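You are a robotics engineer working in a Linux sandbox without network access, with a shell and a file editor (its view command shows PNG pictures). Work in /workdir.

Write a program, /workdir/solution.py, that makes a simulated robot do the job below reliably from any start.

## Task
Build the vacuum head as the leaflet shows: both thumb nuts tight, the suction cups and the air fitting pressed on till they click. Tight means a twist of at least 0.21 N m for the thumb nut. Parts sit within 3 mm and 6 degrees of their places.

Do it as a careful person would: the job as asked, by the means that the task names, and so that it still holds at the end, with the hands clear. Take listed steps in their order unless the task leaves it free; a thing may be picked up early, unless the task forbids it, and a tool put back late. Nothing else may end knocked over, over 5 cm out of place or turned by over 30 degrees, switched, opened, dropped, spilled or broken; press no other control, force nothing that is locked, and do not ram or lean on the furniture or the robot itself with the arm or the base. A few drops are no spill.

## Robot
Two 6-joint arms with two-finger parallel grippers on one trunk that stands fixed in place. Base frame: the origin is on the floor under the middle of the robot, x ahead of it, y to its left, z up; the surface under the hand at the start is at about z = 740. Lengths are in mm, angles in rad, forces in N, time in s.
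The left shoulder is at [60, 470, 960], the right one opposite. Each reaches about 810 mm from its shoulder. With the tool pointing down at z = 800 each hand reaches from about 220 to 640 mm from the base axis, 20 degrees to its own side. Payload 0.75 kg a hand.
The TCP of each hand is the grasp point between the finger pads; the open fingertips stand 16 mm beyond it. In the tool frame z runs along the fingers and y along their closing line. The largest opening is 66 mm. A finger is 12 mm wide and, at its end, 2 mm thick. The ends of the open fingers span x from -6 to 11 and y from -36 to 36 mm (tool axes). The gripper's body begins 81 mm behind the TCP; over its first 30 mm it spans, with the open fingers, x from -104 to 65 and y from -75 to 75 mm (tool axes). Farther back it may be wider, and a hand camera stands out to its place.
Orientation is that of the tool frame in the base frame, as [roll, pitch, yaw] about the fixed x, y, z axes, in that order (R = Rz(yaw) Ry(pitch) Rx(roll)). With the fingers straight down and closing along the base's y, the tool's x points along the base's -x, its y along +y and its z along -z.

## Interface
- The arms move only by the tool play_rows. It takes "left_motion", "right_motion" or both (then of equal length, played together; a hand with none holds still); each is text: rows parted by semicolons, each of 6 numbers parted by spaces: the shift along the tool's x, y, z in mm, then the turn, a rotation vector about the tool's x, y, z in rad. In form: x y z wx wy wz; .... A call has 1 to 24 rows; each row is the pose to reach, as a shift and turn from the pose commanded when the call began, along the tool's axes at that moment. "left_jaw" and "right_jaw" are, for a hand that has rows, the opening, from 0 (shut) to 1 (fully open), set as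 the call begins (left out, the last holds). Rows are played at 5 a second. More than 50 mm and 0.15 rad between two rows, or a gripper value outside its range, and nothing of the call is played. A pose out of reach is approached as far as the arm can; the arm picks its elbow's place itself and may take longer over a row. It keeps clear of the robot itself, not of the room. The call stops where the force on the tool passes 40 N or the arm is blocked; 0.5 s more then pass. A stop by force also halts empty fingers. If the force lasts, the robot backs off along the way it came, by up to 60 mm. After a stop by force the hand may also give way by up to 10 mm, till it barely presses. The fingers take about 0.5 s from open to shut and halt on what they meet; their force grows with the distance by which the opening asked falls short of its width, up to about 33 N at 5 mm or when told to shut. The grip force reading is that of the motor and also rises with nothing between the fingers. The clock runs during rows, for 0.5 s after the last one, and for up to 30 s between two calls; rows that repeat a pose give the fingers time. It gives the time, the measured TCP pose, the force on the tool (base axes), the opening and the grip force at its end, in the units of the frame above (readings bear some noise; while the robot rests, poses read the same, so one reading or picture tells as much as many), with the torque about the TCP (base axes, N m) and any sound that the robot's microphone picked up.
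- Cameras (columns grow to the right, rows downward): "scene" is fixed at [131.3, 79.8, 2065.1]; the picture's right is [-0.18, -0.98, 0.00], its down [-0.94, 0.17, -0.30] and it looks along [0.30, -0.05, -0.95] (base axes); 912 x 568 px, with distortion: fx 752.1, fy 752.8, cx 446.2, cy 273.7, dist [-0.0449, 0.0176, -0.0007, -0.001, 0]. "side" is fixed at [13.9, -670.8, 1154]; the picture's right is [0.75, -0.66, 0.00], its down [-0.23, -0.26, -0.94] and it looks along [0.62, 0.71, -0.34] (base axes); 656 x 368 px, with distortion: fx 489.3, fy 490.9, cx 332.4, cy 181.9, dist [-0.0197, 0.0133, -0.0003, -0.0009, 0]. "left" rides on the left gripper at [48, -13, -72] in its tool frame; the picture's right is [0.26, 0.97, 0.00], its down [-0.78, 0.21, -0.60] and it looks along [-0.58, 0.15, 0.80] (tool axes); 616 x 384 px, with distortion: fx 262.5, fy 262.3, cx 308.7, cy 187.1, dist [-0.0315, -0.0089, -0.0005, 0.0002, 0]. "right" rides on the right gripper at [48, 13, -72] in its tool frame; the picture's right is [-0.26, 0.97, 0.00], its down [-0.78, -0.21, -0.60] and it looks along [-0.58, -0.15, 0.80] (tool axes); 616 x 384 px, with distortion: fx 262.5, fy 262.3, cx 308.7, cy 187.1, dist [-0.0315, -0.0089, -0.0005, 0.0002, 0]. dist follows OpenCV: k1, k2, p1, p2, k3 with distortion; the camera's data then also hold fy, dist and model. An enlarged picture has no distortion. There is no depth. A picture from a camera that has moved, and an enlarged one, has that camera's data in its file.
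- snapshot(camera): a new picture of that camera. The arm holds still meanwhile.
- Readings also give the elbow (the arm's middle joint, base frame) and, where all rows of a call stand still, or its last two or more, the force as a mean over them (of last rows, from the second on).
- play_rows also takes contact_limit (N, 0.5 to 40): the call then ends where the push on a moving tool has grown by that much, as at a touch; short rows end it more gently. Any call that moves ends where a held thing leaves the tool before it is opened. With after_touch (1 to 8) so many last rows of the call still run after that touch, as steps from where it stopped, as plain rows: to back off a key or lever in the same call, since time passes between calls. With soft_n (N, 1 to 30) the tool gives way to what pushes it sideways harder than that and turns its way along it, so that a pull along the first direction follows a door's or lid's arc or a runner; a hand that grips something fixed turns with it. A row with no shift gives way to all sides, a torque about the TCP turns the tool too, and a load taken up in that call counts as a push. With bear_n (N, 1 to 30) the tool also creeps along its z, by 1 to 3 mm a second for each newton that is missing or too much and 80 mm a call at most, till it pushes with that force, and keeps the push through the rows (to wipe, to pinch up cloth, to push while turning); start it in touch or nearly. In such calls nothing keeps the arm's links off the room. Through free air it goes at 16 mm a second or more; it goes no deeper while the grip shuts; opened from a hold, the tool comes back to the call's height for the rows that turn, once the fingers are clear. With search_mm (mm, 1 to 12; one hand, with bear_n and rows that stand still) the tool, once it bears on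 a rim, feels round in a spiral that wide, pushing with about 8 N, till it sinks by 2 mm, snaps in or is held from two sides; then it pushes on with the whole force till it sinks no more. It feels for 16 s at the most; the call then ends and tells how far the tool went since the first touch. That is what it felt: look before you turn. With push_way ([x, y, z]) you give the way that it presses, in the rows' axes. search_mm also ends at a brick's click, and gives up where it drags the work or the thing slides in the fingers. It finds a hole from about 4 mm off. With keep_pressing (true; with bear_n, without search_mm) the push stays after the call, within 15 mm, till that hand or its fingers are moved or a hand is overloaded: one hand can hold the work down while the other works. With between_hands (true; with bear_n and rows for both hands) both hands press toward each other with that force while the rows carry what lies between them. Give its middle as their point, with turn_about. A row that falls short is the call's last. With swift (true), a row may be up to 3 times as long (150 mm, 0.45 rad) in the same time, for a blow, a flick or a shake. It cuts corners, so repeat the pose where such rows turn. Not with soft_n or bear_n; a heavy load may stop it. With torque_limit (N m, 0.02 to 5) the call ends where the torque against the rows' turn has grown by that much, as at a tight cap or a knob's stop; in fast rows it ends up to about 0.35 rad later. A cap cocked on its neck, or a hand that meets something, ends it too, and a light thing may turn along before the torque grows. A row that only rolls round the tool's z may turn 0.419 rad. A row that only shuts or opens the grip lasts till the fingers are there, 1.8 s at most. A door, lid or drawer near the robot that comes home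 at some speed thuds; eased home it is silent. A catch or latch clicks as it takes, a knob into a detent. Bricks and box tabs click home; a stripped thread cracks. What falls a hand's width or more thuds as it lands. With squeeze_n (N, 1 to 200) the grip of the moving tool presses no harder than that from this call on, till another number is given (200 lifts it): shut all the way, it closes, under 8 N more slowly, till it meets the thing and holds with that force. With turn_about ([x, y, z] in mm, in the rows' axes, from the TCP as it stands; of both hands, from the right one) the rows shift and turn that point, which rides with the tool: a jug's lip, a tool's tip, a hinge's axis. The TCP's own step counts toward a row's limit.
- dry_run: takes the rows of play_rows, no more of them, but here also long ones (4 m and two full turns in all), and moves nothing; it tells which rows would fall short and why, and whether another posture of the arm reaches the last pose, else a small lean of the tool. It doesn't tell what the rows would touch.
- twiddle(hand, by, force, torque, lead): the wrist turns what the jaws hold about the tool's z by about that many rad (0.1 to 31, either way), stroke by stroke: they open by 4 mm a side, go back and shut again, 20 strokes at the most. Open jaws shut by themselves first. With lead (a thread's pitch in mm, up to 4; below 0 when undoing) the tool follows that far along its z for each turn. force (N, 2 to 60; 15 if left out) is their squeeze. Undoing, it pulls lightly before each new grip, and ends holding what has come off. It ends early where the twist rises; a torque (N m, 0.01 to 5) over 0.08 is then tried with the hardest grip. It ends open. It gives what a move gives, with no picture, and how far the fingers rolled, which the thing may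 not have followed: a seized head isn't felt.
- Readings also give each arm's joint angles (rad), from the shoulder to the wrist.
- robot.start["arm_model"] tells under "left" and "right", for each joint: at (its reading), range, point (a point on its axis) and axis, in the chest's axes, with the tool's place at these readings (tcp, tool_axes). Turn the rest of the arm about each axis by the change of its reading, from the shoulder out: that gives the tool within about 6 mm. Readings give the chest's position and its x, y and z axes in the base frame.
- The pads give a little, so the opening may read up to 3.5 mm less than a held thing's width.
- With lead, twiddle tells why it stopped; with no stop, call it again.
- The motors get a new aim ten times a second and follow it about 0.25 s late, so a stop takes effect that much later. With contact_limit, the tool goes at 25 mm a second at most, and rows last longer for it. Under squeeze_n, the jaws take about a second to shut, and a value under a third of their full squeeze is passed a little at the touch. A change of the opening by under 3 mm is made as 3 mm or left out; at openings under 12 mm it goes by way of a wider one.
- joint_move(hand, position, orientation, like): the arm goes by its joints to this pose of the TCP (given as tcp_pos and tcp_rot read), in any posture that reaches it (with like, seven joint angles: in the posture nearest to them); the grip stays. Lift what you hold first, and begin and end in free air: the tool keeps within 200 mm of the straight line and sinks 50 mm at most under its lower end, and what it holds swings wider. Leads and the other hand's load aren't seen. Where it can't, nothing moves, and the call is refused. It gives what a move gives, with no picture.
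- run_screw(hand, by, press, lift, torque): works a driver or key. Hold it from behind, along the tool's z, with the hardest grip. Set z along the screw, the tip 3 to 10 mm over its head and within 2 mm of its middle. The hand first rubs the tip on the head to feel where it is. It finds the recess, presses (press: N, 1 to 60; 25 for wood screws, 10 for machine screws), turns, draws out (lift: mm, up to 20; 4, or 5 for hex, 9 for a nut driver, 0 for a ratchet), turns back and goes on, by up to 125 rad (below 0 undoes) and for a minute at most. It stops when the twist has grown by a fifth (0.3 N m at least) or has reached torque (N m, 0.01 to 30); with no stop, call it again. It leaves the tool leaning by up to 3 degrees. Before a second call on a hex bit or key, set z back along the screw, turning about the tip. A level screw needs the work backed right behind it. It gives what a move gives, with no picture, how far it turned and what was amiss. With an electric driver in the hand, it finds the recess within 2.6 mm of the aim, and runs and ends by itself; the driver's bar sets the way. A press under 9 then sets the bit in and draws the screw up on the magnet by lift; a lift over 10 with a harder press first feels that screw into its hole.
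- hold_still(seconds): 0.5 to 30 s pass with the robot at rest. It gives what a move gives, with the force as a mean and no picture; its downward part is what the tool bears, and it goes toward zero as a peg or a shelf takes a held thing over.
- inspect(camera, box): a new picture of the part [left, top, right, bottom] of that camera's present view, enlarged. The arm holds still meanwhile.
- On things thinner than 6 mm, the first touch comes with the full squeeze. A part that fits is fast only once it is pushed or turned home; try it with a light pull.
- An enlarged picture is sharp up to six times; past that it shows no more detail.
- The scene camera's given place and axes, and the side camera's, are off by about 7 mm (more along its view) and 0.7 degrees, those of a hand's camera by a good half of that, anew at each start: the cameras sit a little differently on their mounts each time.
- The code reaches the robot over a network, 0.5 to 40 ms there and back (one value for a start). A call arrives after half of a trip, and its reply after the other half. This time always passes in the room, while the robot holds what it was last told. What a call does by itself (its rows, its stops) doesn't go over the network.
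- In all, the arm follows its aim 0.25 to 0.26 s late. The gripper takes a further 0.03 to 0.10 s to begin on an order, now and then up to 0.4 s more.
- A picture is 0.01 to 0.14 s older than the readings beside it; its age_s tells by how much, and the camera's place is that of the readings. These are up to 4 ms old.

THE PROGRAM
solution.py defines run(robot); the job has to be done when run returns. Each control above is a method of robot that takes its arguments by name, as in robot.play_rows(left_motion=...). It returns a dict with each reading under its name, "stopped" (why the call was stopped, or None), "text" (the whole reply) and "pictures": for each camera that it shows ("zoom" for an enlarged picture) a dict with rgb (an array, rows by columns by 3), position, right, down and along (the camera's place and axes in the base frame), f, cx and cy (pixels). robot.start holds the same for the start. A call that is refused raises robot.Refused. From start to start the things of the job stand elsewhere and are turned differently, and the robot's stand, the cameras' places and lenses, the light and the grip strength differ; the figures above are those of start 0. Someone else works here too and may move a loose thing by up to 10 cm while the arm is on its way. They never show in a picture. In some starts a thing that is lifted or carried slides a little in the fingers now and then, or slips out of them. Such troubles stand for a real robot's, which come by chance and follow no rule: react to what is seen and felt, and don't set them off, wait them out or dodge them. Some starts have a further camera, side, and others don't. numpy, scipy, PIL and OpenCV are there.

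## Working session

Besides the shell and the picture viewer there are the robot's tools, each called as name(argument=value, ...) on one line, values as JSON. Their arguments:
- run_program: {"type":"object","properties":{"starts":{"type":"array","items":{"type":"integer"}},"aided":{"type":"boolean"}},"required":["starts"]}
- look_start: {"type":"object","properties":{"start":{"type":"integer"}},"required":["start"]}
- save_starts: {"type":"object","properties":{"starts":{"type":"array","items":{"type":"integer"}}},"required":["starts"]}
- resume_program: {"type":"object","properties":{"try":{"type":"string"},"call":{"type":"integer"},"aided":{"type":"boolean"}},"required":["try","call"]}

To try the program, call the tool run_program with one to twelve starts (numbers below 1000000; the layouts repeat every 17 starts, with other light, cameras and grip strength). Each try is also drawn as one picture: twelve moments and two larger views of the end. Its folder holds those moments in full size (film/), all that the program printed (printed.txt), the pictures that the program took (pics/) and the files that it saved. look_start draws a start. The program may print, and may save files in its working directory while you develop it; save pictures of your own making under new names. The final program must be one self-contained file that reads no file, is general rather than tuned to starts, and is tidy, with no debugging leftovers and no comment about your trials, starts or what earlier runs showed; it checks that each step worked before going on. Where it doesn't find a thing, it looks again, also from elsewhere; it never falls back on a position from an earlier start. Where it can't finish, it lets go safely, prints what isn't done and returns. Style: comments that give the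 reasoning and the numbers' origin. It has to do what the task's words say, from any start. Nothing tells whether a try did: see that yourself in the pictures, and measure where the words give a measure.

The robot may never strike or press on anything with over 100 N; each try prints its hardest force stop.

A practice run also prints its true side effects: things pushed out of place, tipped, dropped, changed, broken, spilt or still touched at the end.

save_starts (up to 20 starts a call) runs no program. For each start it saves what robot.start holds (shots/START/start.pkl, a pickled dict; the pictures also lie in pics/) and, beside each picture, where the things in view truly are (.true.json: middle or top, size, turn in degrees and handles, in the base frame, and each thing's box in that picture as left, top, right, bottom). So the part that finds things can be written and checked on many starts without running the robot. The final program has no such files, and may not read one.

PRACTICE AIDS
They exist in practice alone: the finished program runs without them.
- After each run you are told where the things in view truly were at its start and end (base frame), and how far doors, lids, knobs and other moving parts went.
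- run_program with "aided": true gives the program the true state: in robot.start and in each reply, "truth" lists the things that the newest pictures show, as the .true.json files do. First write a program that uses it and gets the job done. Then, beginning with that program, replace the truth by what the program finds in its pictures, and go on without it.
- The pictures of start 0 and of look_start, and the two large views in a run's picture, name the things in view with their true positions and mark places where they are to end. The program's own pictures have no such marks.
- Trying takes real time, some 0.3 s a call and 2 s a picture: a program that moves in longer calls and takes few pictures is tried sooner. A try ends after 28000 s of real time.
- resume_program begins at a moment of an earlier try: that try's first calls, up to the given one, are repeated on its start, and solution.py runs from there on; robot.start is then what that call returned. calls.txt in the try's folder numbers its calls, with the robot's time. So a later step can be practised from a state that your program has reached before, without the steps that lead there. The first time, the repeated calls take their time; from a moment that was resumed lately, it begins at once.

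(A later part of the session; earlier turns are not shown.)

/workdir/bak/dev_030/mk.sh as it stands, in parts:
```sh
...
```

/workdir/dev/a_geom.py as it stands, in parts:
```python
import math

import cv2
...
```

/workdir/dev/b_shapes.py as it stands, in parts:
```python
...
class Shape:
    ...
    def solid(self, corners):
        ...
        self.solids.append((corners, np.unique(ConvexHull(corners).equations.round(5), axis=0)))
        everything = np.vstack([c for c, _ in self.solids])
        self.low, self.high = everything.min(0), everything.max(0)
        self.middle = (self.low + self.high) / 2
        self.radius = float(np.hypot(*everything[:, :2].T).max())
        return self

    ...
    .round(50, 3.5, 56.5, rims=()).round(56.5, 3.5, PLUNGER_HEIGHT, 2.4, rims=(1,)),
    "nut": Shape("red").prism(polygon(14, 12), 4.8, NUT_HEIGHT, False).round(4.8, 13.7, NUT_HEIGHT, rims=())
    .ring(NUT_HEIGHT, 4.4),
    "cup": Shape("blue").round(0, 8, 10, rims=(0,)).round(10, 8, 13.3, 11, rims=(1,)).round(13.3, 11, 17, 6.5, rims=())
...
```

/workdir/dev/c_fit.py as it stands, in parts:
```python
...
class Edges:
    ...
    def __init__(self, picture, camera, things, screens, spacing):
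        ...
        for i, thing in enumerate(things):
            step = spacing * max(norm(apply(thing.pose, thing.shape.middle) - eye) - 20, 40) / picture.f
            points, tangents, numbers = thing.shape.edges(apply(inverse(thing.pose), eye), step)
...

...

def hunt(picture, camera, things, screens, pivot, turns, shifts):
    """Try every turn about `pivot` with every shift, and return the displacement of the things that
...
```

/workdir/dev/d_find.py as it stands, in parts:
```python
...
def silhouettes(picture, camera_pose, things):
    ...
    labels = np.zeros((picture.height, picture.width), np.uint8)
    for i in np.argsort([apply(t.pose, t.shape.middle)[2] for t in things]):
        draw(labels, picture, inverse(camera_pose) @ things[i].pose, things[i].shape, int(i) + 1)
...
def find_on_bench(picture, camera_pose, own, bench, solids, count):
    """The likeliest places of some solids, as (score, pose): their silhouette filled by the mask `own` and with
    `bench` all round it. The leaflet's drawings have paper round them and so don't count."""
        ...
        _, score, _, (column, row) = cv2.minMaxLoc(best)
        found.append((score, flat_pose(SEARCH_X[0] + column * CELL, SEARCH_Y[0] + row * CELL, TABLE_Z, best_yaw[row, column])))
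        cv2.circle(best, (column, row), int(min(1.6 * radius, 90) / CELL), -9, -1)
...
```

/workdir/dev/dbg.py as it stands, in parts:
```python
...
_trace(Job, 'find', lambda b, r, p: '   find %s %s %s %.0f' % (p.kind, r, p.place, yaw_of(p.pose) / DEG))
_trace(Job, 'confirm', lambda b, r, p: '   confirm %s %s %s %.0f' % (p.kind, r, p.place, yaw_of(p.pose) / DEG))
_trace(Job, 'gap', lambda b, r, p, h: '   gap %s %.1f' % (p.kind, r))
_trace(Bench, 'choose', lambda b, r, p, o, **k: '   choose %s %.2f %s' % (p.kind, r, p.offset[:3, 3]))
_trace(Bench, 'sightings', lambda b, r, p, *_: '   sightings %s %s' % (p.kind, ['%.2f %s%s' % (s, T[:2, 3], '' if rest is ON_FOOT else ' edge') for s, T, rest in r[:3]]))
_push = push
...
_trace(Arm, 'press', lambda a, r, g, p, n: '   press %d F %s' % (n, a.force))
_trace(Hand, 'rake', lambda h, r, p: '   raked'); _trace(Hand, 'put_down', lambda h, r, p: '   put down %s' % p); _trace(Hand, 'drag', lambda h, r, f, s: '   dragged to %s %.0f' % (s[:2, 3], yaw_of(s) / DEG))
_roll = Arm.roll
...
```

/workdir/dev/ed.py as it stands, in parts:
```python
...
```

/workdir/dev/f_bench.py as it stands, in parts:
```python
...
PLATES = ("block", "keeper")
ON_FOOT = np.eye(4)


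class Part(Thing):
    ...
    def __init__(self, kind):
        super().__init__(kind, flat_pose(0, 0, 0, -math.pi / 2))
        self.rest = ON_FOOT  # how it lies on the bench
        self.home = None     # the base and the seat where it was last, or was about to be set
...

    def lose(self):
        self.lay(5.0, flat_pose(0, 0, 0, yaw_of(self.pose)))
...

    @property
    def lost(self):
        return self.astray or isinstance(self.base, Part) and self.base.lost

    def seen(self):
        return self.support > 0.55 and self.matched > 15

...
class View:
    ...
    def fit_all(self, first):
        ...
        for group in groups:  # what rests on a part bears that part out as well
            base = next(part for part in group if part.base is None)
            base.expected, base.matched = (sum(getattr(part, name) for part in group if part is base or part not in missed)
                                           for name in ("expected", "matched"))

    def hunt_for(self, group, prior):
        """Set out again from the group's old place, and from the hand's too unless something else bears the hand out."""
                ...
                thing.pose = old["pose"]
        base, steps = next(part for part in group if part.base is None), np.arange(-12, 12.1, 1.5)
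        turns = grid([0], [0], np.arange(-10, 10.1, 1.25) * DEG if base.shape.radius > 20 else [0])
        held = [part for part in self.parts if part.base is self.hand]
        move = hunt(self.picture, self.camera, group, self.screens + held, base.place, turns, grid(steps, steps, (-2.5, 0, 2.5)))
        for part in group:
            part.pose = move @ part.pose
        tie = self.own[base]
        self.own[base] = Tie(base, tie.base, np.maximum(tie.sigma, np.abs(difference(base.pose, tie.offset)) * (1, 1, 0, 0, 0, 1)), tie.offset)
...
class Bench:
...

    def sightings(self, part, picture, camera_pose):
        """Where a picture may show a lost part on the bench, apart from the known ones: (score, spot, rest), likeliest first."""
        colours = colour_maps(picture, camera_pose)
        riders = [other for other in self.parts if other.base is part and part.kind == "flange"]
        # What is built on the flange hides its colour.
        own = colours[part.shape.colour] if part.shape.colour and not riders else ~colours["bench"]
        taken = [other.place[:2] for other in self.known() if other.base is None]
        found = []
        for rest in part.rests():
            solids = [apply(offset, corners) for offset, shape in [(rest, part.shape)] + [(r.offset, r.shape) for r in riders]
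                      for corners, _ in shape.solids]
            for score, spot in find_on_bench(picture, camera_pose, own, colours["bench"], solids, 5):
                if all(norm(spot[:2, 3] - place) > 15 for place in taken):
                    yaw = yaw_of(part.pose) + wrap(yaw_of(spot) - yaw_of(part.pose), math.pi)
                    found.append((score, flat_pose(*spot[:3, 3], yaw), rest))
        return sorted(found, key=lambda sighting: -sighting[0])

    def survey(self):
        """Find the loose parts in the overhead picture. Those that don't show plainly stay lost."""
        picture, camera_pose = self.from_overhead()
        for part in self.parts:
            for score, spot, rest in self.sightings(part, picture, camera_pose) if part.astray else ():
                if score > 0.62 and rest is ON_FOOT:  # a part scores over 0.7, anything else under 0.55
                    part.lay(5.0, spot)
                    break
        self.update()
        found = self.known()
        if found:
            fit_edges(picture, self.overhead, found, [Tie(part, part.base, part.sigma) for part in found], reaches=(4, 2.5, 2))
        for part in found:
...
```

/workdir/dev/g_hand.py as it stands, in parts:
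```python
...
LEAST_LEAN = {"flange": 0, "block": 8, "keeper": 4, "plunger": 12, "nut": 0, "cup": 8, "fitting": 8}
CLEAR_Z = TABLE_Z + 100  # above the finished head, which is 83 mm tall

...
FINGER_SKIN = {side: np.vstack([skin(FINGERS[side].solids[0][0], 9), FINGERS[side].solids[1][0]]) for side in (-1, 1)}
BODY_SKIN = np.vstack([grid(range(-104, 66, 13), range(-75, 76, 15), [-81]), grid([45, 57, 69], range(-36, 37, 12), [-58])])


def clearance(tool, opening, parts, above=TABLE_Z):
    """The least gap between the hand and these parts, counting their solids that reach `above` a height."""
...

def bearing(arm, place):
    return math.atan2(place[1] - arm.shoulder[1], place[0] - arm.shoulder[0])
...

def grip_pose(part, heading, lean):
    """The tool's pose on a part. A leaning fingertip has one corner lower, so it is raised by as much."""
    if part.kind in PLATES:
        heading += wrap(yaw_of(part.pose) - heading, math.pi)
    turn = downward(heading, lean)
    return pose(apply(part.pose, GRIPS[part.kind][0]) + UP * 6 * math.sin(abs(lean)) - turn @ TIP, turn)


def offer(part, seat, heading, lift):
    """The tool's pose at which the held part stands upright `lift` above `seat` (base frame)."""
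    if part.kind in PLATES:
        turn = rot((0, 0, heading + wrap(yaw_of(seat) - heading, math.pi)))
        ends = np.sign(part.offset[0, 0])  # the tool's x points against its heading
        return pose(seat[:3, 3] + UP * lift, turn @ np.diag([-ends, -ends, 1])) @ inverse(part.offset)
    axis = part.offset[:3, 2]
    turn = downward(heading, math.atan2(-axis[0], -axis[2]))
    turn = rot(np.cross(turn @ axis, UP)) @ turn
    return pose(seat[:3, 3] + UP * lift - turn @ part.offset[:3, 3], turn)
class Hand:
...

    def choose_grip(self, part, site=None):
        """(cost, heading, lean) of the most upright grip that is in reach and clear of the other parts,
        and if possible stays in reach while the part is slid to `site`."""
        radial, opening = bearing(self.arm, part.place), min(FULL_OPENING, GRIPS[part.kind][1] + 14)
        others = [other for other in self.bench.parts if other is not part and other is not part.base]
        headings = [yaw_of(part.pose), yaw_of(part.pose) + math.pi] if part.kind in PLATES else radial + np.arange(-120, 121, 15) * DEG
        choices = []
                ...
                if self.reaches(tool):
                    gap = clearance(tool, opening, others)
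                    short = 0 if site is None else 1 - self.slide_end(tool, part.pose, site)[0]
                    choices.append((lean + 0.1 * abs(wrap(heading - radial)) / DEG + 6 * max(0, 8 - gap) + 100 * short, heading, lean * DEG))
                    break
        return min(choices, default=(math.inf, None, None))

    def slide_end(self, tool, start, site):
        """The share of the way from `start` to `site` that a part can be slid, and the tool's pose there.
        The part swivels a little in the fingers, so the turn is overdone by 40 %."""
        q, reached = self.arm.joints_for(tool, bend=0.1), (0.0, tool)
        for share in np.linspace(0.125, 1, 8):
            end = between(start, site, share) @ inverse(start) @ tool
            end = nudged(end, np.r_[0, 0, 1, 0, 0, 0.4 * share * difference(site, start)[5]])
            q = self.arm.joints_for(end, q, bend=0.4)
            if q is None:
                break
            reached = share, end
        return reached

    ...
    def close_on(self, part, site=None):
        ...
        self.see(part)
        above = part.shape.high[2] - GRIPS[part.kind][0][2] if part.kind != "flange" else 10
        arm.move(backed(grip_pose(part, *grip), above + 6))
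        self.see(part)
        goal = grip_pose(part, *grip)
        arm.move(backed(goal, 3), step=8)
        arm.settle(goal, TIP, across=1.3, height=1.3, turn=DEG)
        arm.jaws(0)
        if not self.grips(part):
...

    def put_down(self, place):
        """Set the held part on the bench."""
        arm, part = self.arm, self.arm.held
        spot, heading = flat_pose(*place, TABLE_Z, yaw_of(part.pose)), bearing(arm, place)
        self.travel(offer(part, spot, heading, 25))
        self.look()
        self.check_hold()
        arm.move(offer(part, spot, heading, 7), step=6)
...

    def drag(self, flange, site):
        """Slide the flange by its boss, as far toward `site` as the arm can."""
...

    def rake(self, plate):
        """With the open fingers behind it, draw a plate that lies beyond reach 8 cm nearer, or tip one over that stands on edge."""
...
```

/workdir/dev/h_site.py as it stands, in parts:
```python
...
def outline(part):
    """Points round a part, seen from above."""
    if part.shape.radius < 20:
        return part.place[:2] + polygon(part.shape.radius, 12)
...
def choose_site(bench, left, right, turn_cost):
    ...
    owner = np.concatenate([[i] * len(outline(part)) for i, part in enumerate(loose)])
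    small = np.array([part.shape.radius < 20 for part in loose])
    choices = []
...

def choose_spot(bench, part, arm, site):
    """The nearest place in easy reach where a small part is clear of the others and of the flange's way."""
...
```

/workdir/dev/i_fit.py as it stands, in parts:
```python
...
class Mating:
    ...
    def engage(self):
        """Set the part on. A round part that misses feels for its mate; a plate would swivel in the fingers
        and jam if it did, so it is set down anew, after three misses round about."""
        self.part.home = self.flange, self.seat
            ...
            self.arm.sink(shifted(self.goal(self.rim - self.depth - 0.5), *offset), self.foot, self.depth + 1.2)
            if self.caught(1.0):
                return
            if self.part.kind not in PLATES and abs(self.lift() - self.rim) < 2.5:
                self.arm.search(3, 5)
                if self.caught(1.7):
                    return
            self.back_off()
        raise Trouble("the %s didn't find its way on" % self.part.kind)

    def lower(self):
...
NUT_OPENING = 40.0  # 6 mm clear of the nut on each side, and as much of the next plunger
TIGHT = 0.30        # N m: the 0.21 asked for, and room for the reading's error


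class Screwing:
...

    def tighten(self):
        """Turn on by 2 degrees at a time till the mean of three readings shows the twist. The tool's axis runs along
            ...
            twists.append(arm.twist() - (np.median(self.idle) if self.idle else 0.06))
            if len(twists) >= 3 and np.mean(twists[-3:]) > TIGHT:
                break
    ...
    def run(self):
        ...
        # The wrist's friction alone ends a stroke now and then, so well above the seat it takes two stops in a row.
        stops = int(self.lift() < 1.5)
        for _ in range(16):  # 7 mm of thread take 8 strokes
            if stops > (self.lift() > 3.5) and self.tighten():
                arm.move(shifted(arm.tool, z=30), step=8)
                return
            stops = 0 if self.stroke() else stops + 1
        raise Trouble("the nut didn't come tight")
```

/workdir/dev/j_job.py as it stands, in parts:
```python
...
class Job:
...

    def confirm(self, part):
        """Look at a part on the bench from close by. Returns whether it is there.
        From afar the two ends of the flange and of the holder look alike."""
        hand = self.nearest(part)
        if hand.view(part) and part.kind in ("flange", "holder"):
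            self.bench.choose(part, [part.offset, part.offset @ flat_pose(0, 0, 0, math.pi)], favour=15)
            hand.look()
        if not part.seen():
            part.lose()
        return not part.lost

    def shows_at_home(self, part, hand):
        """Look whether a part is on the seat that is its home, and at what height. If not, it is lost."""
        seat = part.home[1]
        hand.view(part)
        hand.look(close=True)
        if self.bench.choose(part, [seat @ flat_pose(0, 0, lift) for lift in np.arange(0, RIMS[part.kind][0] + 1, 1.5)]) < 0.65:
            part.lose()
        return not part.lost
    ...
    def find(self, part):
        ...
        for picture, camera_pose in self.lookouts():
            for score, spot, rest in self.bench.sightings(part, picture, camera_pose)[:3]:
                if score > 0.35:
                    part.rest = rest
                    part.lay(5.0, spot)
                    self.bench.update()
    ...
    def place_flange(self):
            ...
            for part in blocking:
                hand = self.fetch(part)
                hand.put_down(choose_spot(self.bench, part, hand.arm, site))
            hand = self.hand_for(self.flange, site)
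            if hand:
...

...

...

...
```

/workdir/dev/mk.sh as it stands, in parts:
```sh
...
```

View /workdir/m1.png

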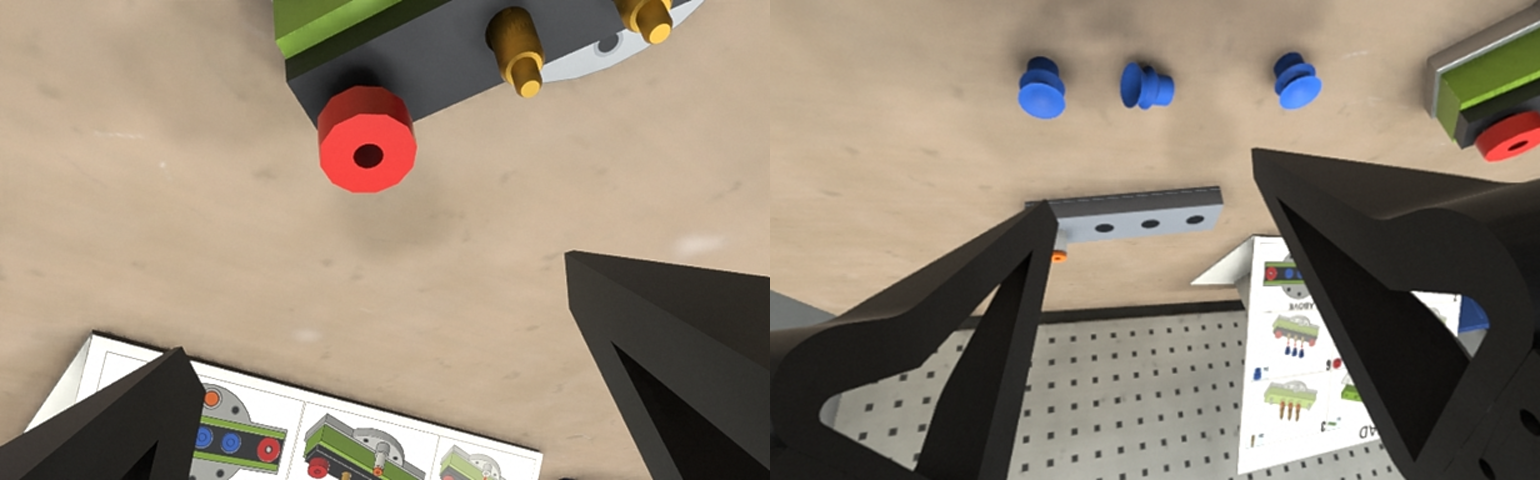

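```bash
cd /workdir/dev; python3 - <<'E'
from ed import *
sub('b_shapes.py','''    "nut": Shape("red").prism(polygon(14, 12), 4.8, NUT_HEIGHT, False).round(4.8, 13.7, NUT_HEIGHT, rims=())
    .ring(NUT_HEIGHT, 4.4),''','''    "nut": Shape("red").prism(polygon(14, 12), 4.8, NUT_HEIGHT, False).round(4.8, 13.7, NUT_HEIGHT, rims=())
    .ring(NUT_HEIGHT, 4.4).round(0, 8, 4.8, rims=(0,)).ring(0, 4.4),''')

# ---- hunt: cache the direction maps
between('c_fit.py','def hunt(',None,'''@functools.lru_cache(maxsize=2)
def edge_maps(picture, blur):
    """How plainly each pixel lies on an edge, for twelve directions."""
    smooth = cv2.GaussianBlur(picture.rgb, (0, 0), blur)
    down, right = np.gradient(np.log(np.maximum(smooth, 0) + 60), axis=(0, 1))
    total = np.sqrt((down ** 2 + right ** 2).sum(2)) + 1e-6
    strength = np.tanh(total * blur / 0.04) * (total / cv2.dilate(total, np.ones((2 * int(blur) + 3,) * 2))) ** 2
    return np.array([strength * (np.linalg.norm(right * math.cos(a) + down * math.sin(a), axis=2) / total) ** 6
                     for a in np.arange(12) * math.pi / 12])


def hunt(picture, camera, things, screens, pivot, turns, shifts):
    """Try every turn about `pivot` with every shift, and return the displacement of the things that
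    lays most of their edges on edges of the same direction in the picture."""
    edges = Edges(picture, camera, things, screens, 2.5)
    if len(edges.points) < 20:
        return np.eye(4)
    edges.keep(np.unique(np.linspace(0, len(edges.points) - 1, 250).astype(int)))
    blur = max(1.1, round(1.2 * picture.f / np.median(edges.depth)) / 2)  # so that steps of 1.5 mm miss nothing
    maps = np.where(silhouettes(picture, camera.pose, screens) > 0, 0.25, edge_maps(picture, blur))
    maps = np.pad(maps, ((0, 0), (1, 1), (1, 1)), constant_values=0.25)
    direction = np.round(np.arctan2(edges.normals[:, 1], edges.normals[:, 0]) * 12 / math.pi).astype(int) % 12
    back, best = inverse(camera.pose), (-1, None)
    for turn in turns:
        seen = apply(back, (edges.world - pivot) @ rot(turn).T + pivot) + (shifts @ back[:3, :3].T)[:, None]
        pixels = np.clip(picture.project(seen) + 1.5, 0, (picture.width + 1, picture.height + 1)).astype(int)
        scores = maps[direction, pixels[..., 1], pixels[..., 0]].mean(1) - 0.003 * np.linalg.norm(shifts, axis=1) - 0.1 * norm(turn)
        if scores.max() > best[0]:
            best = scores.max(), pose(pivot + shifts[scores.argmax()], rot(turn)) @ pose(-pivot)
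    return best[1]
''')
sub('a_geom.py','import math\n','import functools\nimport math\n')
sub('c_fit.py','''    @property
    def support(self):''','''    @property
    def middle(self):
        return apply(self.pose, self.shape.middle)

    @property
    def support(self):''')
sub('c_fit.py','norm(apply(thing.pose, thing.shape.middle) - eye)','norm(thing.middle - eye)')
sub('d_find.py','np.argsort([apply(t.pose, t.shape.middle)[2] for t in things])','np.argsort([thing.middle[2] for thing in things])')
sub('b_shapes.py','''        everything = np.vstack([c for c, _ in self.solids])
        self.low, self.high = everything.min(0), everything.max(0)
        self.middle = (self.low + self.high) / 2
        self.radius = float(np.hypot(*everything[:, :2].T).max())''','''        self.corners = np.vstack([c for c, _ in self.solids])
        self.low, self.high = self.corners.min(0), self.corners.max(0)
        self.middle = (self.low + self.high) / 2
        self.radius = float(np.hypot(*self.corners[:, :2].T).max())''')

f='f_bench.py'
sub(f,'''ON_FOOT = np.eye(4)
''','''ROUND = ("plunger", "nut", "cup", "fitting")
# How far a part that has fallen may be tipped (degrees): a plate stands on its long edge,
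# a round part lies on two of its rims or stands on its head.
FALLS = {"block": [90], "keeper": [90], "plunger": [90, 94.6], "nut": [90, 180], "cup": [77.3, 90, 180], "fitting": [90]}
''')
between(f,'        self.rest = ON_FOOT  # how it lies','    def lose(self):','''        self.tips = np.array([0] + FALLS.get(kind, [])) * DEG
        self.home = None  # the base and the seat where it was last, or was about to be set
        self.lose()

    @property
    def fallen(self):
        return tilt_of(self.pose) > 45 * DEG

    def resting(self, place, yaw, tip=0.0):
        """Its pose on the bench with its middle over a place, tipped about its own x."""
        T = pose(turn=rot((0, 0, yaw)) @ rot((tip, 0, 0))) @ pose(-self.shape.middle)
        return shifted(T, *place[:2], TABLE_Z - apply(T, self.shape.corners)[:, 2].min())

    def lay(self, doubt, T=None):
        """On the bench, within `doubt` mm of a pose or else of where it is believed."""
        T = self.pose if T is None else T
        tip = self.tips[np.abs(self.tips - tilt_of(T)).argmin()]
        self.base, self.astray = None, False
        self.pose = self.offset = self.resting(apply(T, self.shape.middle), yaw_of(T), tip)
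        self.sigma = spread((doubt, doubt, 0.02), (0.01, 0.01, 8 if self.kind in ROUND else 0.6 * doubt))

    def fix(self, base, sigma, offset=None):
        self.base, self.astray, self.sigma = base, False, sigma
        self.offset = inverse(base.pose) @ self.pose if offset is None else offset
        self.pose = base.pose @ self.offset

''')
sub(f,'''        base, steps = next(part for part in group if part.base is None), np.arange(-12, 12.1, 1.5)
        turns = grid([0], [0], np.arange(-10, 10.1, 1.25) * DEG if base.shape.radius > 20 else [0])
        held = [part for part in self.parts if part.base is self.hand]
        move = hunt(self.picture, self.camera, group, self.screens + held, base.place, turns, grid(steps, steps, (-2.5, 0, 2.5)))
        for part in group:
            part.pose = move @ part.pose
''','''        base = next(part for part in group if part.base is None)
        self.roam(base, (-2.5, 0, 2.5))
''')
sub(f,'''    def hunt_for(self, group, prior):''','''    def roam(self, base, heights):
        """Move a part, and what rests on it, to where it fits best within 12 mm and 10 degrees."""
        steps, group = np.arange(-12, 12.1, 1.5), self.group(base)
        turns = grid([0], [0], [0] if base.kind in ROUND and not base.fallen else np.arange(-10, 10.1, 1.25) * DEG)
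        held = [part for part in self.parts if part.base is self.hand]
        move = hunt(self.picture, self.camera, group, self.screens + held, base.middle, turns, grid(steps, steps, heights))
        for part in group:
            part.pose = move @ part.pose

    def hunt_for(self, group, prior):''')
between(f,'    def sightings(self','        self.update()\n        found = self.known()','''    def sightings(self, part, picture, camera_pose):
        """Where a picture may show a lost part on the bench, apart from the known ones: (score, pose), likeliest first."""
        colours = colour_maps(picture, camera_pose)
        riders = [other for other in self.parts if other.base is part and part.kind == "flange"]
        # What is built on the flange hides its colour.
        own = colours[part.shape.colour] if part.shape.colour and not riders else ~colours["bench"]
        taken = [other.middle[:2] for other in self.known() if other.base is None]
        shapes, found = [(np.eye(4), part.shape)] + [(rider.offset, rider.shape) for rider in riders], []
        for tip in part.tips[:2]:
            rest = shifted(part.resting((0, 0), 0, tip), z=-TABLE_Z)
            solids = [apply(rest @ offset, corners) for offset, shape in shapes for corners, _ in shape.solids]
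            for score, place, yaw in find_on_bench(picture, camera_pose, own, colours["bench"], solids, 5):
                if all(norm(place - other) > 15 for other in taken):
                    found.append((score, part.resting(place, yaw_of(part.pose) + wrap(yaw - yaw_of(part.pose), math.pi), tip)))
        return sorted(found, key=lambda sighting: -sighting[0])

    def survey(self):
        """Find the loose parts in the overhead picture. Those that don't show plainly stay lost."""
        picture, camera_pose = self.from_overhead()
        for part in self.parts:
            for score, T in self.sightings(part, picture, camera_pose) if part.astray else ():
                if score > 0.62 and tilt_of(T) < DEG:  # a part scores over 0.7, anything else under 0.55
                    part.lay(5.0, T)
                    break
''')
sub(f,'''            self.update()
            fit_edges(view.picture, view.camera, group,''','''            self.update()
            if part.base is None and part.kind in ROUND:
                view.roam(part, [0])
            fit_edges(view.picture, view.camera, group,''')
sub('d_find.py','''as (score, pose): their silhouette''','''as (score, place, yaw): their silhouette''')
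sub('d_find.py','''        found.append((score, flat_pose(SEARCH_X[0] + column * CELL, SEARCH_Y[0] + row * CELL, TABLE_Z, best_yaw[row, column])))''',
 '''        found.append((score, np.array([SEARCH_X[0] + column * CELL, SEARCH_Y[0] + row * CELL]), best_yaw[row, column]))''')

f='g_hand.py'
sub(f,'''CLEAR_Z =''','''WAISTS = {"plunger": 38, "nut": 10.4, "cup": 17, "fitting": 24}  # where along its axis a round part that has fallen is held
CLEAR_Z =''')
sub(f,'''BODY_SKIN = np.vstack([grid(range(-104, 66, 13), range(-75, 76, 15), [-81]), grid([45, 57, 69], range(-36, 37, 12), [-58])])
''','''BODY_SKIN = np.vstack([grid(range(-104, 66, 13), range(-75, 76, 15), [-81]),
                       grid([-104, 65], range(-75, 76, 15), range(-96, -160, -15)),
                       grid([45, 57, 69], range(-36, 37, 12), [-58])])  # the camera
''')
sub(f,'''def bearing(arm, place):''','''def headroom(tool):
    """The gap between the gripper's body and the bench."""
    return apply(tool, BODY_SKIN)[:, 2].min() - TABLE_Z


def bearing(arm, place):''')
between(f,'def grip_pose(','def offer(','''def grip_pose(part, heading, lean):
    """The tool's pose on a part. A leaning fingertip has one corner lower, so it is raised by as much."""
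    if part.kind in PLATES or part.fallen:
        heading += wrap(yaw_of(part.pose) + part.fallen * math.pi / 2 - heading, math.pi)
    turn, corner = downward(heading, lean), 6 * math.sin(abs(lean))
    if part.fallen:  # the tips go up to 8 mm past the axis, and stay 1.5 mm off the bench
        waist = apply(part.pose, (0, 0, WAISTS[part.kind]))
        return pose(waist + turn[:, 2] * min(8, (waist[2] - TABLE_Z - 1.5 - corner) / math.cos(lean)) - turn @ TIP, turn)
    return pose(apply(part.pose, GRIPS[part.kind][0]) + UP * corner - turn @ TIP, turn)


def next_tip(part):
    """A part that lies is stood on its foot. One that stands on its head is first turned till it drops on its side."""
    return 0.0 if tilt_of(part.pose) < 135 * DEG else 100 * DEG


''')
sub(f,'''    def choose_grip(self, part, site=None):
        """(cost, heading, lean) of the most upright grip that is in reach and clear of the other parts,
        and if possible stays in reach while the part is slid to `site`."""
        radial, opening = bearing(self.arm, part.place), min(FULL_OPENING, GRIPS[part.kind][1] + 14)
        others = [other for other in self.bench.parts if other is not part and other is not part.base]
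''','''    def gap(self, tool, part):
        """How clear the hand, opened round a part, is of the other parts and the bench."""
        others = [other for other in self.bench.parts if other is not part and other is not part.base]
        return min(headroom(tool), clearance(tool, min(FULL_OPENING, GRIPS[part.kind][1] + 14), others))

    def choose_grip(self, part, site=None):
        """(cost, heading, lean) of the most upright grip that is in reach and clear of the other parts,
        and if possible stays in reach while the part is slid to `site`."""
        if part.fallen:
            return self.choose_raising_grip(part)
        radial = bearing(self.arm, part.place)
''')
sub(f,'''                    gap = clearance(tool, opening, others)
                    short = 0 if site is None else 1 - self.slide_end(tool, part.pose, site)[0]
                    choices.append((lean + 0.1 * abs(wrap(heading - radial)) / DEG + 6 * max(0, 8 - gap) + 100 * short, heading, lean * DEG))
                    break
        return min(choices, default=(math.inf, None, None))
''','''                    short = 0 if site is None else 1 - self.slide_end(tool, part.pose, site)[0]
                    cost = lean + 0.1 * abs(wrap(heading - radial)) / DEG + 6 * max(0, 8 - self.gap(tool, part)) + 100 * short
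                    choices.append((cost, heading, lean * DEG))
                    break
        return min(choices, default=(math.inf, None, None))

    def choose_raising_grip(self, part):
        """The hand can't lie level near the bench, so the quarter turn is shared: it leans one way to take the part
        and the other way to set it up. A grip that leaves no room for that only serves to lay the part elsewhere."""
        raising, choices = part.resting(part.middle, 0, next_tip(part)) @ inverse(part.pose), []
        for heading in yaw_of(part.pose) + np.array([1, -1]) * math.pi / 2 if part.kind in ROUND else ():
            for lean in range(-40, 45, 4):
                tool = grip_pose(part, heading, lean * DEG)
                gap, after = self.gap(tool, part), headroom(raising @ tool)
                choices.append((12 * max(0, 8 - gap) + (-min(gap, after) if after > 8 else 50 + abs(lean)), heading, lean * DEG))
        return next((choice for choice in sorted(choices) if self.reaches(grip_pose(part, *choice[1:]))), (math.inf, None, None))
''')
sub(f,'''        above = part.shape.high[2] - GRIPS[part.kind][0][2] if part.kind != "flange" else 10
        arm.move(backed(grip_pose(part, *grip), above + 6))
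''','''        goal = grip_pose(part, *grip)
        top = TABLE_Z + BOSS_TOP if part.kind == "flange" else apply(part.pose, part.shape.corners)[:, 2].max()
        arm.move(backed(goal, top - apply(goal, TIP)[2] + 6))
''')
between(f,'    def put_down(','    def drag(','''    def put_down(self, place, tip=0.0):
        """Set the held part on the bench, turned as suits the hand best. One that is to lie is also turned for its next grip."""
        arm, part, choices = self.arm, self.arm.held, []
        for yaw in np.arange(0, 360, 15) * DEG:
            part.pose = part.resting(place, yaw, tip)
            tool = part.pose @ inverse(part.offset)
            if self.reaches(tool) and self.reaches(shifted(tool, z=100), 0.25):
                q = arm.joints_for(tool)  # with a straight wrist, the least turn sideways swings the forearm round
                cost = 3 * abs(q[5]) + 100 * max(0, 0.4 - abs(q[4])) + 6 * max(0, 8 - self.gap(tool, part))
                choices.append((cost + (self.choose_grip(part)[0] if tip else 0), yaw))
        self.bench.update()
        if not choices:
            raise Trouble("the %s arm doesn't reach a free place" % arm.side)

        def goal(lift):
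            return shifted(part.resting(place, min(choices)[1], tip), z=lift) @ inverse(part.offset)

        self.travel(goal(25))
        self.look()
        self.check_hold()
        arm.move(goal(7), step=6)
        arm.sink(goal(-6), part.offset[:3, 3])
        self.bench.update()
        part.lay(3.0)
        self.let_go(part)
        if not (self.look() and part.support > 0.7):
            part.lose()

    def turn_up(self, place):
        """Set the held part down one step nearer to standing, if its grip allows that."""
        part = self.arm.held
        self.bench.update()
        fits = headroom(part.resting(place, 0, next_tip(part)) @ inverse(part.offset)) > 4
        self.put_down(place, next_tip(part) if fits else tilt_of(part.pose))

''')
between(f,'    def rake(',None,'''    def rake(self, part):
        """With the fingers behind it, draw a part that lies beyond reach 8 cm nearer, or tip over a plate that stands on edge."""
        arm, heading, plate = self.arm, bearing(self.arm, part.place), part.kind in PLATES
        if plate:
            heading += wrap(yaw_of(part.pose) + math.pi / 2 - heading, math.pi)
        ahead, top = rot((0, 0, heading))[:, 0], apply(part.pose, part.shape.corners)[:, 2].max() - TABLE_Z
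        height, way = (top - 6, 65) if plate and part.fallen else (6, 100)

        def behind(lean):
            turn, rear = downward(heading, lean * DEG), ((apply(part.pose, part.shape.corners) - part.middle) @ ahead).max()
            return pose(np.r_[(part.middle + ahead * (rear + 20))[:2], TABLE_Z + height] - turn @ TIP, turn)

        # Past 44 degrees the hand's camera would touch the bench.
        lean = next((lean for bend in (0.5, 0.25) for lean in range(8, 45, 4) if self.reaches(behind(lean), bend)), None)
        if lean is None:
            raise Trouble("the %s lies beyond reach" % part.kind)
        self.travel(backed(behind(lean), 60), FULL_OPENING if plate else 13)
        self.see(part)
        arm.move(shifted(behind(lean), z=top - height + 14))
        if plate:  # the fingers hide anything smaller
            self.see(part)
        arm.move(behind(lean), step=6)
        arm.settle(behind(lean), TIP, across=3, height=1.3, turn=3 * DEG)
        arm.haul(shifted(behind(lean), *-way * ahead))
        part.lose()
        arm.relax()
        arm.move(shifted(arm.tool, *(8 * ahead + 50 * UP)), step=8)
''')

f='h_site.py'
between(f,'def choose_spot(',None,'''def choose_spot(bench, part, arm, site, room=45):
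    """The nearest place in easy reach where a part has `room` round it, from the others and from the flange's way to `site`."""
    flange = bench.one("flange")
    spots = grid(range(280, 620, 10), range(-450, 451, 10), [0])[:, :2]
    gaps = cKDTree(np.vstack([outline(other) for other in bench.parts if other is not part])).query(spots)[0]
    for share in np.linspace(0, 1, 8):
        gaps = np.minimum(gaps, flange_gap(between(flange.pose, site, share), spots) - 15)
    spans = np.linalg.norm(spots - arm.shoulder[:2], axis=1)
    costs = (np.linalg.norm(spots - part.place[:2], axis=1) + 20 * np.maximum(0, room + part.shape.radius - gaps)
             + 20 * np.maximum(0, np.abs(spans - 430) - 100))
    return spots[costs.argmin()]
''')
sub(f,'if part.shape.radius < 20:','if part.kind in ROUND:')
sub(f,'part.shape.radius < 20 for part in loose','part.kind in ROUND for part in loose')

f='j_job.py'
between(f,'    def confirm(','    def shows_at_home(','''    def confirm(self, part):
        """Look at a part on the bench from close by. Returns whether it is there. From afar the two ends
        of the flange and of the holder look alike, and so do the ways that a round part may lie."""
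        hand = self.nearest(part)
        seen = hand.view(part)
        if part.kind in ROUND:
            hand.look(close=True)
            self.bench.choose(part, [part.resting(part.middle, yaw * DEG, tip) for tip in part.tips
                                     for yaw in (range(0, 360, 20) if 0 < tip < math.pi else [0])], favour=15)
            hand.look(close=True)
        elif seen and part.kind not in PLATES:
            self.bench.choose(part, [part.offset, part.offset @ flat_pose(0, 0, 0, math.pi)], favour=15)
            hand.look()
        if not part.seen():
            part.lose()
        return not part.lost

''')
sub(f,'''            for score, spot, rest in self.bench.sightings(part, picture, camera_pose)[:3]:
                if score > 0.35:
                    part.rest = rest
                    part.lay(5.0, spot)''','''            for score, T in self.bench.sightings(part, picture, camera_pose)[:3]:
                if score > 0.35:
                    part.lay(5.0, T)''')
sub(f,'''                hand.put_down(choose_spot(self.bench, part, hand.arm, site))
''','''                hand.put_down(choose_spot(self.bench, part, hand.arm, site))
                self.need(part)
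''')
between(f,'    def fetch(','    def attach(','''    def fetch(self, part):
        """Returns the hand that then holds the part by its usual grip."""
        for _ in range(6):
            self.need(part)
            hand, fallen = self.hand_for(part), part.fallen
            if hand is None:
                self.nearest(part).rake(part)
                continue
            hand.pick(part)
            if not fallen:
                return hand
            hand.turn_up(choose_spot(self.bench, part, hand.arm, self.flange.pose, room=75))
        raise Trouble("the %s can't be taken" % part.kind)

''')
sub(f,'''        self.place_flange()
        hand = next((hand for hand in self.hands if hand.arm.held is part), None) or self.fetch(part)
''','''        self.place_flange()
        hand = next((hand for hand in self.hands if hand.arm.held is part), None) or self.fetch(part)
''')
f='i_fit.py'
sub(f,'''TIGHT = 0.30        # N m: the 0.21 asked for, and room for the reading's error
''','''# N m: the 0.21 asked for, and room for the reading's error of 0.02. A weak grip lets the nut
# slip near the first figure, so later grips ask for less.
TIGHT = (0.30, 0.28, 0.26)
''')
sub(f,'''    def tighten(self):''','''    def tighten(self, wanted):''')
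sub(f,'np.mean(twists[-3:]) > TIGHT','np.mean(twists[-3:]) > wanted',2)
sub(f,'''        stops = int(self.lift() < 1.5)
        for _ in range(16):  # 7 mm of thread take 8 strokes
            if stops > (self.lift() > 3.5) and self.tighten():
                arm.move(shifted(arm.tool, z=30), step=8)
                return
''','''        stops, wanted = int(self.lift() < 1.5), iter(TIGHT)
        for _ in range(16):  # 7 mm of thread take 8 strokes
            if stops > (self.lift() > 3.5) and self.tighten(next(wanted, TIGHT[-1])):
                arm.move(shifted(arm.tool, z=30), step=8)
                return
''')
sub('dbg.py',"""['%.2f %s%s' % (s, T[:2, 3], '' if rest is ON_FOOT else ' edge') for s, T, rest in r[:3]]""","""['%.2f %s %.0f' % (s, T[:2, 3], tilt_of(T) / DEG) for s, T in r[:3]]""")
sub('dbg.py',"""'   confirm %s %s %s %.0f' % (p.kind, r, p.place, yaw_of(p.pose) / DEG)""","""'   confirm %s %s %s %.0f tip %.0f' % (p.kind, r, p.place, yaw_of(p.pose) / DEG, tilt_of(p.pose) / DEG)""")
sub('dbg.py',"""lambda h, r, p: '   put down %s' % p""","""lambda h, r, p, t=0: '   put down %s tip %.0f' % (p, t / DEG)""")
E
grep -n "ON_FOOT\|\.rest\b\|rests()" [a-j]_*.py; ./mk.sh dbg.py
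```

```text
(no output)
```

```bash
cd /workdir/dev; python3 - <<'E'
from ed import *
f='g_hand.py'
s=open(f).read().replace('def gap(self, tool, part)','def room(self, tool, part)').replace('self.gap(tool, part)','self.room(tool, part)'); open(f,'w').write(s)
between(f,'    def turn_up(','    def drag(','')
sub(f,'''    def put_down(self, place, tip=0.0):
        """Set the held part on the bench, turned as suits the hand best. One that is to lie is also turned for its next grip."""
        arm, part, choices = self.arm, self.arm.held, []
''','''    def put_down(self, place):
        """Set the held part on the bench, as near to standing as the grip allows, and turned as suits
        the hand best. One that is left lying is also turned to suit its next grip."""
        arm, part, choices = self.arm, self.arm.held, []
        self.bench.update()
        tip = next_tip(part) if headroom(part.resting(place, 0, next_tip(part)) @ inverse(part.offset)) > 4 else tilt_of(part.pose)
''')
f='i_fit.py'
sub(f,'''it is set down anew, after three misses round about."""''','''it is set down anew, after three misses round about. Returns whether it went on."""''')
sub(f,'''            if self.caught(1.0):
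                return
''','''            if self.caught(1.0):
                return True
''')
sub(f,'''                if self.caught(1.7):
                    return
            self.back_off()
        raise Trouble("the %s didn't find its way on" % self.part.kind)
''','''                if self.caught(1.7):
                    return True
            self.back_off()
        return False
''')
f='j_job.py'
sub(f,'camera_pose)[:3]:','camera_pose)[:4]:')
between(f,'    def fetch(','    def attach(','''    def put_away(self, hand):
        """Set down what a hand holds, with room for the gripper's body to lean beside it."""
        self.use(hand).put_down(choose_spot(self.bench, hand.arm.held, hand.arm, self.flange.pose, room=75))

    def empty_hands(self, keep=None):
        for hand in self.hands:
            if hand.arm.held not in (None, keep):
                self.put_away(hand)

    def fetch(self, part):
        """Returns the hand that then holds the part. One that has fallen is first stood up."""
        for _ in range(6):
            hand = next((hand for hand in self.hands if hand.arm.held is part), None)
            if hand is None:
                self.need(part)
                hand = self.hand_for(part)
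                if hand is None:
                    self.nearest(part).rake(part)
                    continue
                hand.pick(part)
            if not part.fallen:
                return hand
            self.put_away(hand)
        raise Trouble("the %s can't be taken" % part.kind)

''')
sub(f,'''        hand = next((hand for hand in self.hands if hand.arm.held is part), None) or self.fetch(part)
''','''        hand = self.fetch(part)
''')
sub(f,'''        mating.engage()
''','''        if not mating.engage():
            if part.kind in ROUND:  # a new grip may help
                self.put_away(hand)
            raise Trouble("the %s didn't find its way on" % part.kind)
''')
sub(f,'''    def step(self, part, seat):
        self.need(self.flange)
''','''    def step(self, part, seat):
        self.empty_hands(keep=part)
        self.need(self.flange)
''')
sub(f,'''            hand.withdraw()
            if hand.arm.held:
                self.use(hand).put_down(choose_spot(self.bench, hand.arm.held, hand.arm, self.flange.pose))
        self.use(None)''','''            hand.withdraw()
        self.empty_hands()
        self.use(None)''')
sub('dbg.py',"""lambda h, r, p, t=0: '   put down %s tip %.0f' % (p, t / DEG)""","""lambda h, r, p: '   put down %s' % p""")
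E
cat > fb.py <<'E'


# ---- resume helper: the head is built up to the nuts
def build(self):
    b = self.bench
    self.use(None)
    self.flange.lay(5.0, flat_pose(347, -35, TABLE_Z, -40 * DEG))
    b.one('holder').lay(5.0, flat_pose(590, -265, TABLE_Z, -79 * DEG))
    for kind, seat in STEPS[:7]:
        p = next(part for part in b.all(kind) if part not in self.done); p.fix(self.flange, SEATED, seat); self.done.append(p)
    for p, xy in zip(b.all('cup'), ((467, -205), (423, -200), (448, -334))): p.lay(5.0, flat_pose(*xy, TABLE_Z))
    b.update()
    for hand, side in zip(self.hands, (1, -1)):
        self.use(hand).travel(pose((350, side * 380, 900), downward(0))); b.calibrate(hand.arm)
        place = LAYOUT[:2, 3] + (-90, side * 120)
        hand.travel(pose((*place, 920), downward(bearing(hand.arm, place)))); hand.look()
    for kind, seat in STEPS[7:8]:
        self.persist(self.step, next(part for part in self.bench.all(kind) if part not in self.done), seat)
Job.build = build
E
./mk.sh dbg.py fb.py; sed -n 926,945p ../runs/030_start109/calls.txt
```

```text
926 1042.0 s snapshot
927 1043.2 s play_rows
928 1044.8 s play_rows
929 1046.7 s play_rows
930 1048.0 s play_rows
931 1053.4 s play_rows
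932 1054.3 s play_rows
933 1054.4 s snapshot
934 1058.8 s play_rows
935 1059.7 s play_rows
936 1061.2 s play_rows
937 1061.2 s snapshot
938 1066.0 s play_rows
939 1066.9 s play_rows
940 1072.2 s play_rows
941 1073.0 s play_rows
942 1073.9 s play_rows
943 1073.9 s snapshot
944 1077.8 s play_rows
945 1078.7 s play_rows
```

```bash
cd /workdir/dev; head -30 x2.py; grep -l resum *.py
```

```text
def run(robot):
    left,right=Arm(robot,'left'),Arm(robot,'right'); B=Bench(robot,[left,right]); L,R=Hand(left,B),Hand(right,B)
    L.park(); R.park(); print(B.survey()); F=B.one('flange')
    for H,s in((L,1),(R,-1)):
        H.arm.swing(pose((350,s*380,900),downward(0))); print(B.calibrate(H.arm))
        c=F.place[:2]+[-90,s*120]; H.arm.swing(pose((*c,920),downward(bearing(H.arm,c)))); H.look(); H.park()
    for k in range(3):
        site,bl=choose_site(B,left,right,[.3,8,8][k])
        grips=[(H.choose_grip(F)[::-1],i) for i,H in enumerate((L,R))]; g,i=min(grips); H=(L,R)[i]; A=H.arm
        H.close_on(F,g[::-1]); H.look(); rel=inverse(F.pose)@A.tool; start=F.pose
        end=site@rel; end=nudged(end,np.r_[0,0,0,0,0,.4*difference(end,A.tool)[5]]); A.move(shifted(end,z=1),step=6,free=False)
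        F.pose=site; print('dragged',F.place,yaw_of(F.pose)/DEG,site[:3,3],A.force,A.width); F.lay(5)
        H.let_go(22); H.park(); print(B.find_again([F]),F.place,yaw_of(F.pose)/DEG)
        if good_site(F.pose,left,right,15): break
    def view(H):
        h=bearing(H.arm,F.place); H.travel(backed(pose(F.place+UP*40,downward(h,.2)),80),66); H.look()
    def mate(H,p,seat,rim,leans):
        g=H.choose_grip(p,leans); print('==',p.kind,'grip',np.array(g)/DEG); H.pick(p,g); print('width',H.arm.width)
        f=Mating(H,seat,rim); f.line_up(); return f
    def done(H,p,seat):
        H.let_go(GRIPS[p.kind][1]); p.fix(F,SEATED,seat); H.look(); print('== seated',p.kind,p.seen())
    view(L); b=B.one('block'); seat=flat_pose(0,0,FLANGE_TOP); f=mate(L,b,seat,46,range(8,30,4))
    if not f.engage(): return
    A=left
    for i in range(14):
        v=A.tool[:3,:3].T@UP*(2 if i>1 else 0)
        A.read(robot.play_rows(left_motion='%f %f %f 0 0 0;'%tuple(v)+'%f %f %f 0 0 0'%tuple(v))); print(i,A.tool[:3,3],A.force); _rec(A,'up')
    return
    for p,x in zip(B.all('plunger'),GUIDES[::-1]):
fb.py
```

```bash
cd /workdir/dev; cat >> fb.py <<'E'
_run = run
class Proxy:
    def __init__(s, robot):
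        s.r = robot; s.start = dict(robot.start); s.start['pictures'] = {}
        for c in ('left', 'right', 'scene'): s.start['pictures'][c] = robot.snapshot(camera=c)['pictures'][c]
        if 'arm_model' not in s.start: print('The model is missing', list(s.start))
    def __getattr__(s, n): return getattr(s.r, n)
def run(robot): _run(Proxy(robot))
E
./mk.sh dbg.py fb.py
```

```text
(no output)
```

resume_program(try="030_start109", call=929, aided=true)

```text
start 109: the program ran to its end; ended at 1537 s after 329 calls; force stops 0; side effects: none; picture: runs/031_start109/film.png
truly, at the start (base frame, mm): flange plate middle [484.0, 28.0, 769.0], turned -65.0 degrees; guide block middle [474.0, 267.0, 752.0], turned -74.0 degrees; keeper plate middle [558.0, 310.0, 745.0], turned -88.0 degrees; brass plunger middle [577.0, -203.0, 773.0], turned -79.0 degrees; brass plunger middle [586.0, -244.0, 773.0], turned -79.0 degrees; brass plunger middle [594.0, -285.0, 773.0], turned -79.0 degrees; suction cup middle [423.0, -200.0, 751.0], turned -109.0 degrees; suction cup middle [467.0, -205.0, 751.0], turned -114.0 degrees; suction cup middle [448.0, -334.0, 751.0], turned -118.0 degrees; thumb nut middle [449.0, -151.0, 748.0], turned -78.0 degrees; thumb nut middle [551.0, -135.0, 748.0], turned -111.0 degrees; air fitting middle [602.0, -326.0, 766.0], turned -79.0 degrees; plunger holder middle [590.0, -265.0, 750.0], turned -79.0 degrees; leaflet middle [752.0, 102.0, 873.0], turned -95.0 degrees
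truly, at the end (base frame, mm): flange plate middle [347.0, -35.0, 769.0], turned -40.0 degrees; guide block middle [348.0, -34.0, 764.0], turned -40.0 degrees; keeper plate middle [348.0, -35.0, 781.0], turned -40.0 degrees; brass plunger middle [372.0, -55.0, 781.0], turned -42.0 degrees; brass plunger middle [347.0, -35.0, 781.0], turned -97.0 degrees; brass plunger middle [323.0, -14.0, 781.0], turned -109.0 degrees; suction cup middle [323.0, -14.0, 814.0], turned -89.0 degrees; suction cup middle [443.0, -279.0, 750.0], turned -161.0 degrees; suction cup middle [448.0, -334.0, 751.0], turned -118.0 degrees; thumb nut middle [407.0, -85.0, 794.0], turned -121.0 degrees; thumb nut middle [287.0, 15.0, 794.0], turned -124.0 degrees; air fitting middle [599.0, -328.0, 766.0], turned -78.0 degrees
Trying again: the cup is not where it was
Trying again: the cup can't be found
Trying again: the cup can't be found
Trying again: the cup can't be found
Trying again: the cup can't be found
Trying again: the cup is not where it was
Trying again: the cup can't be found
```

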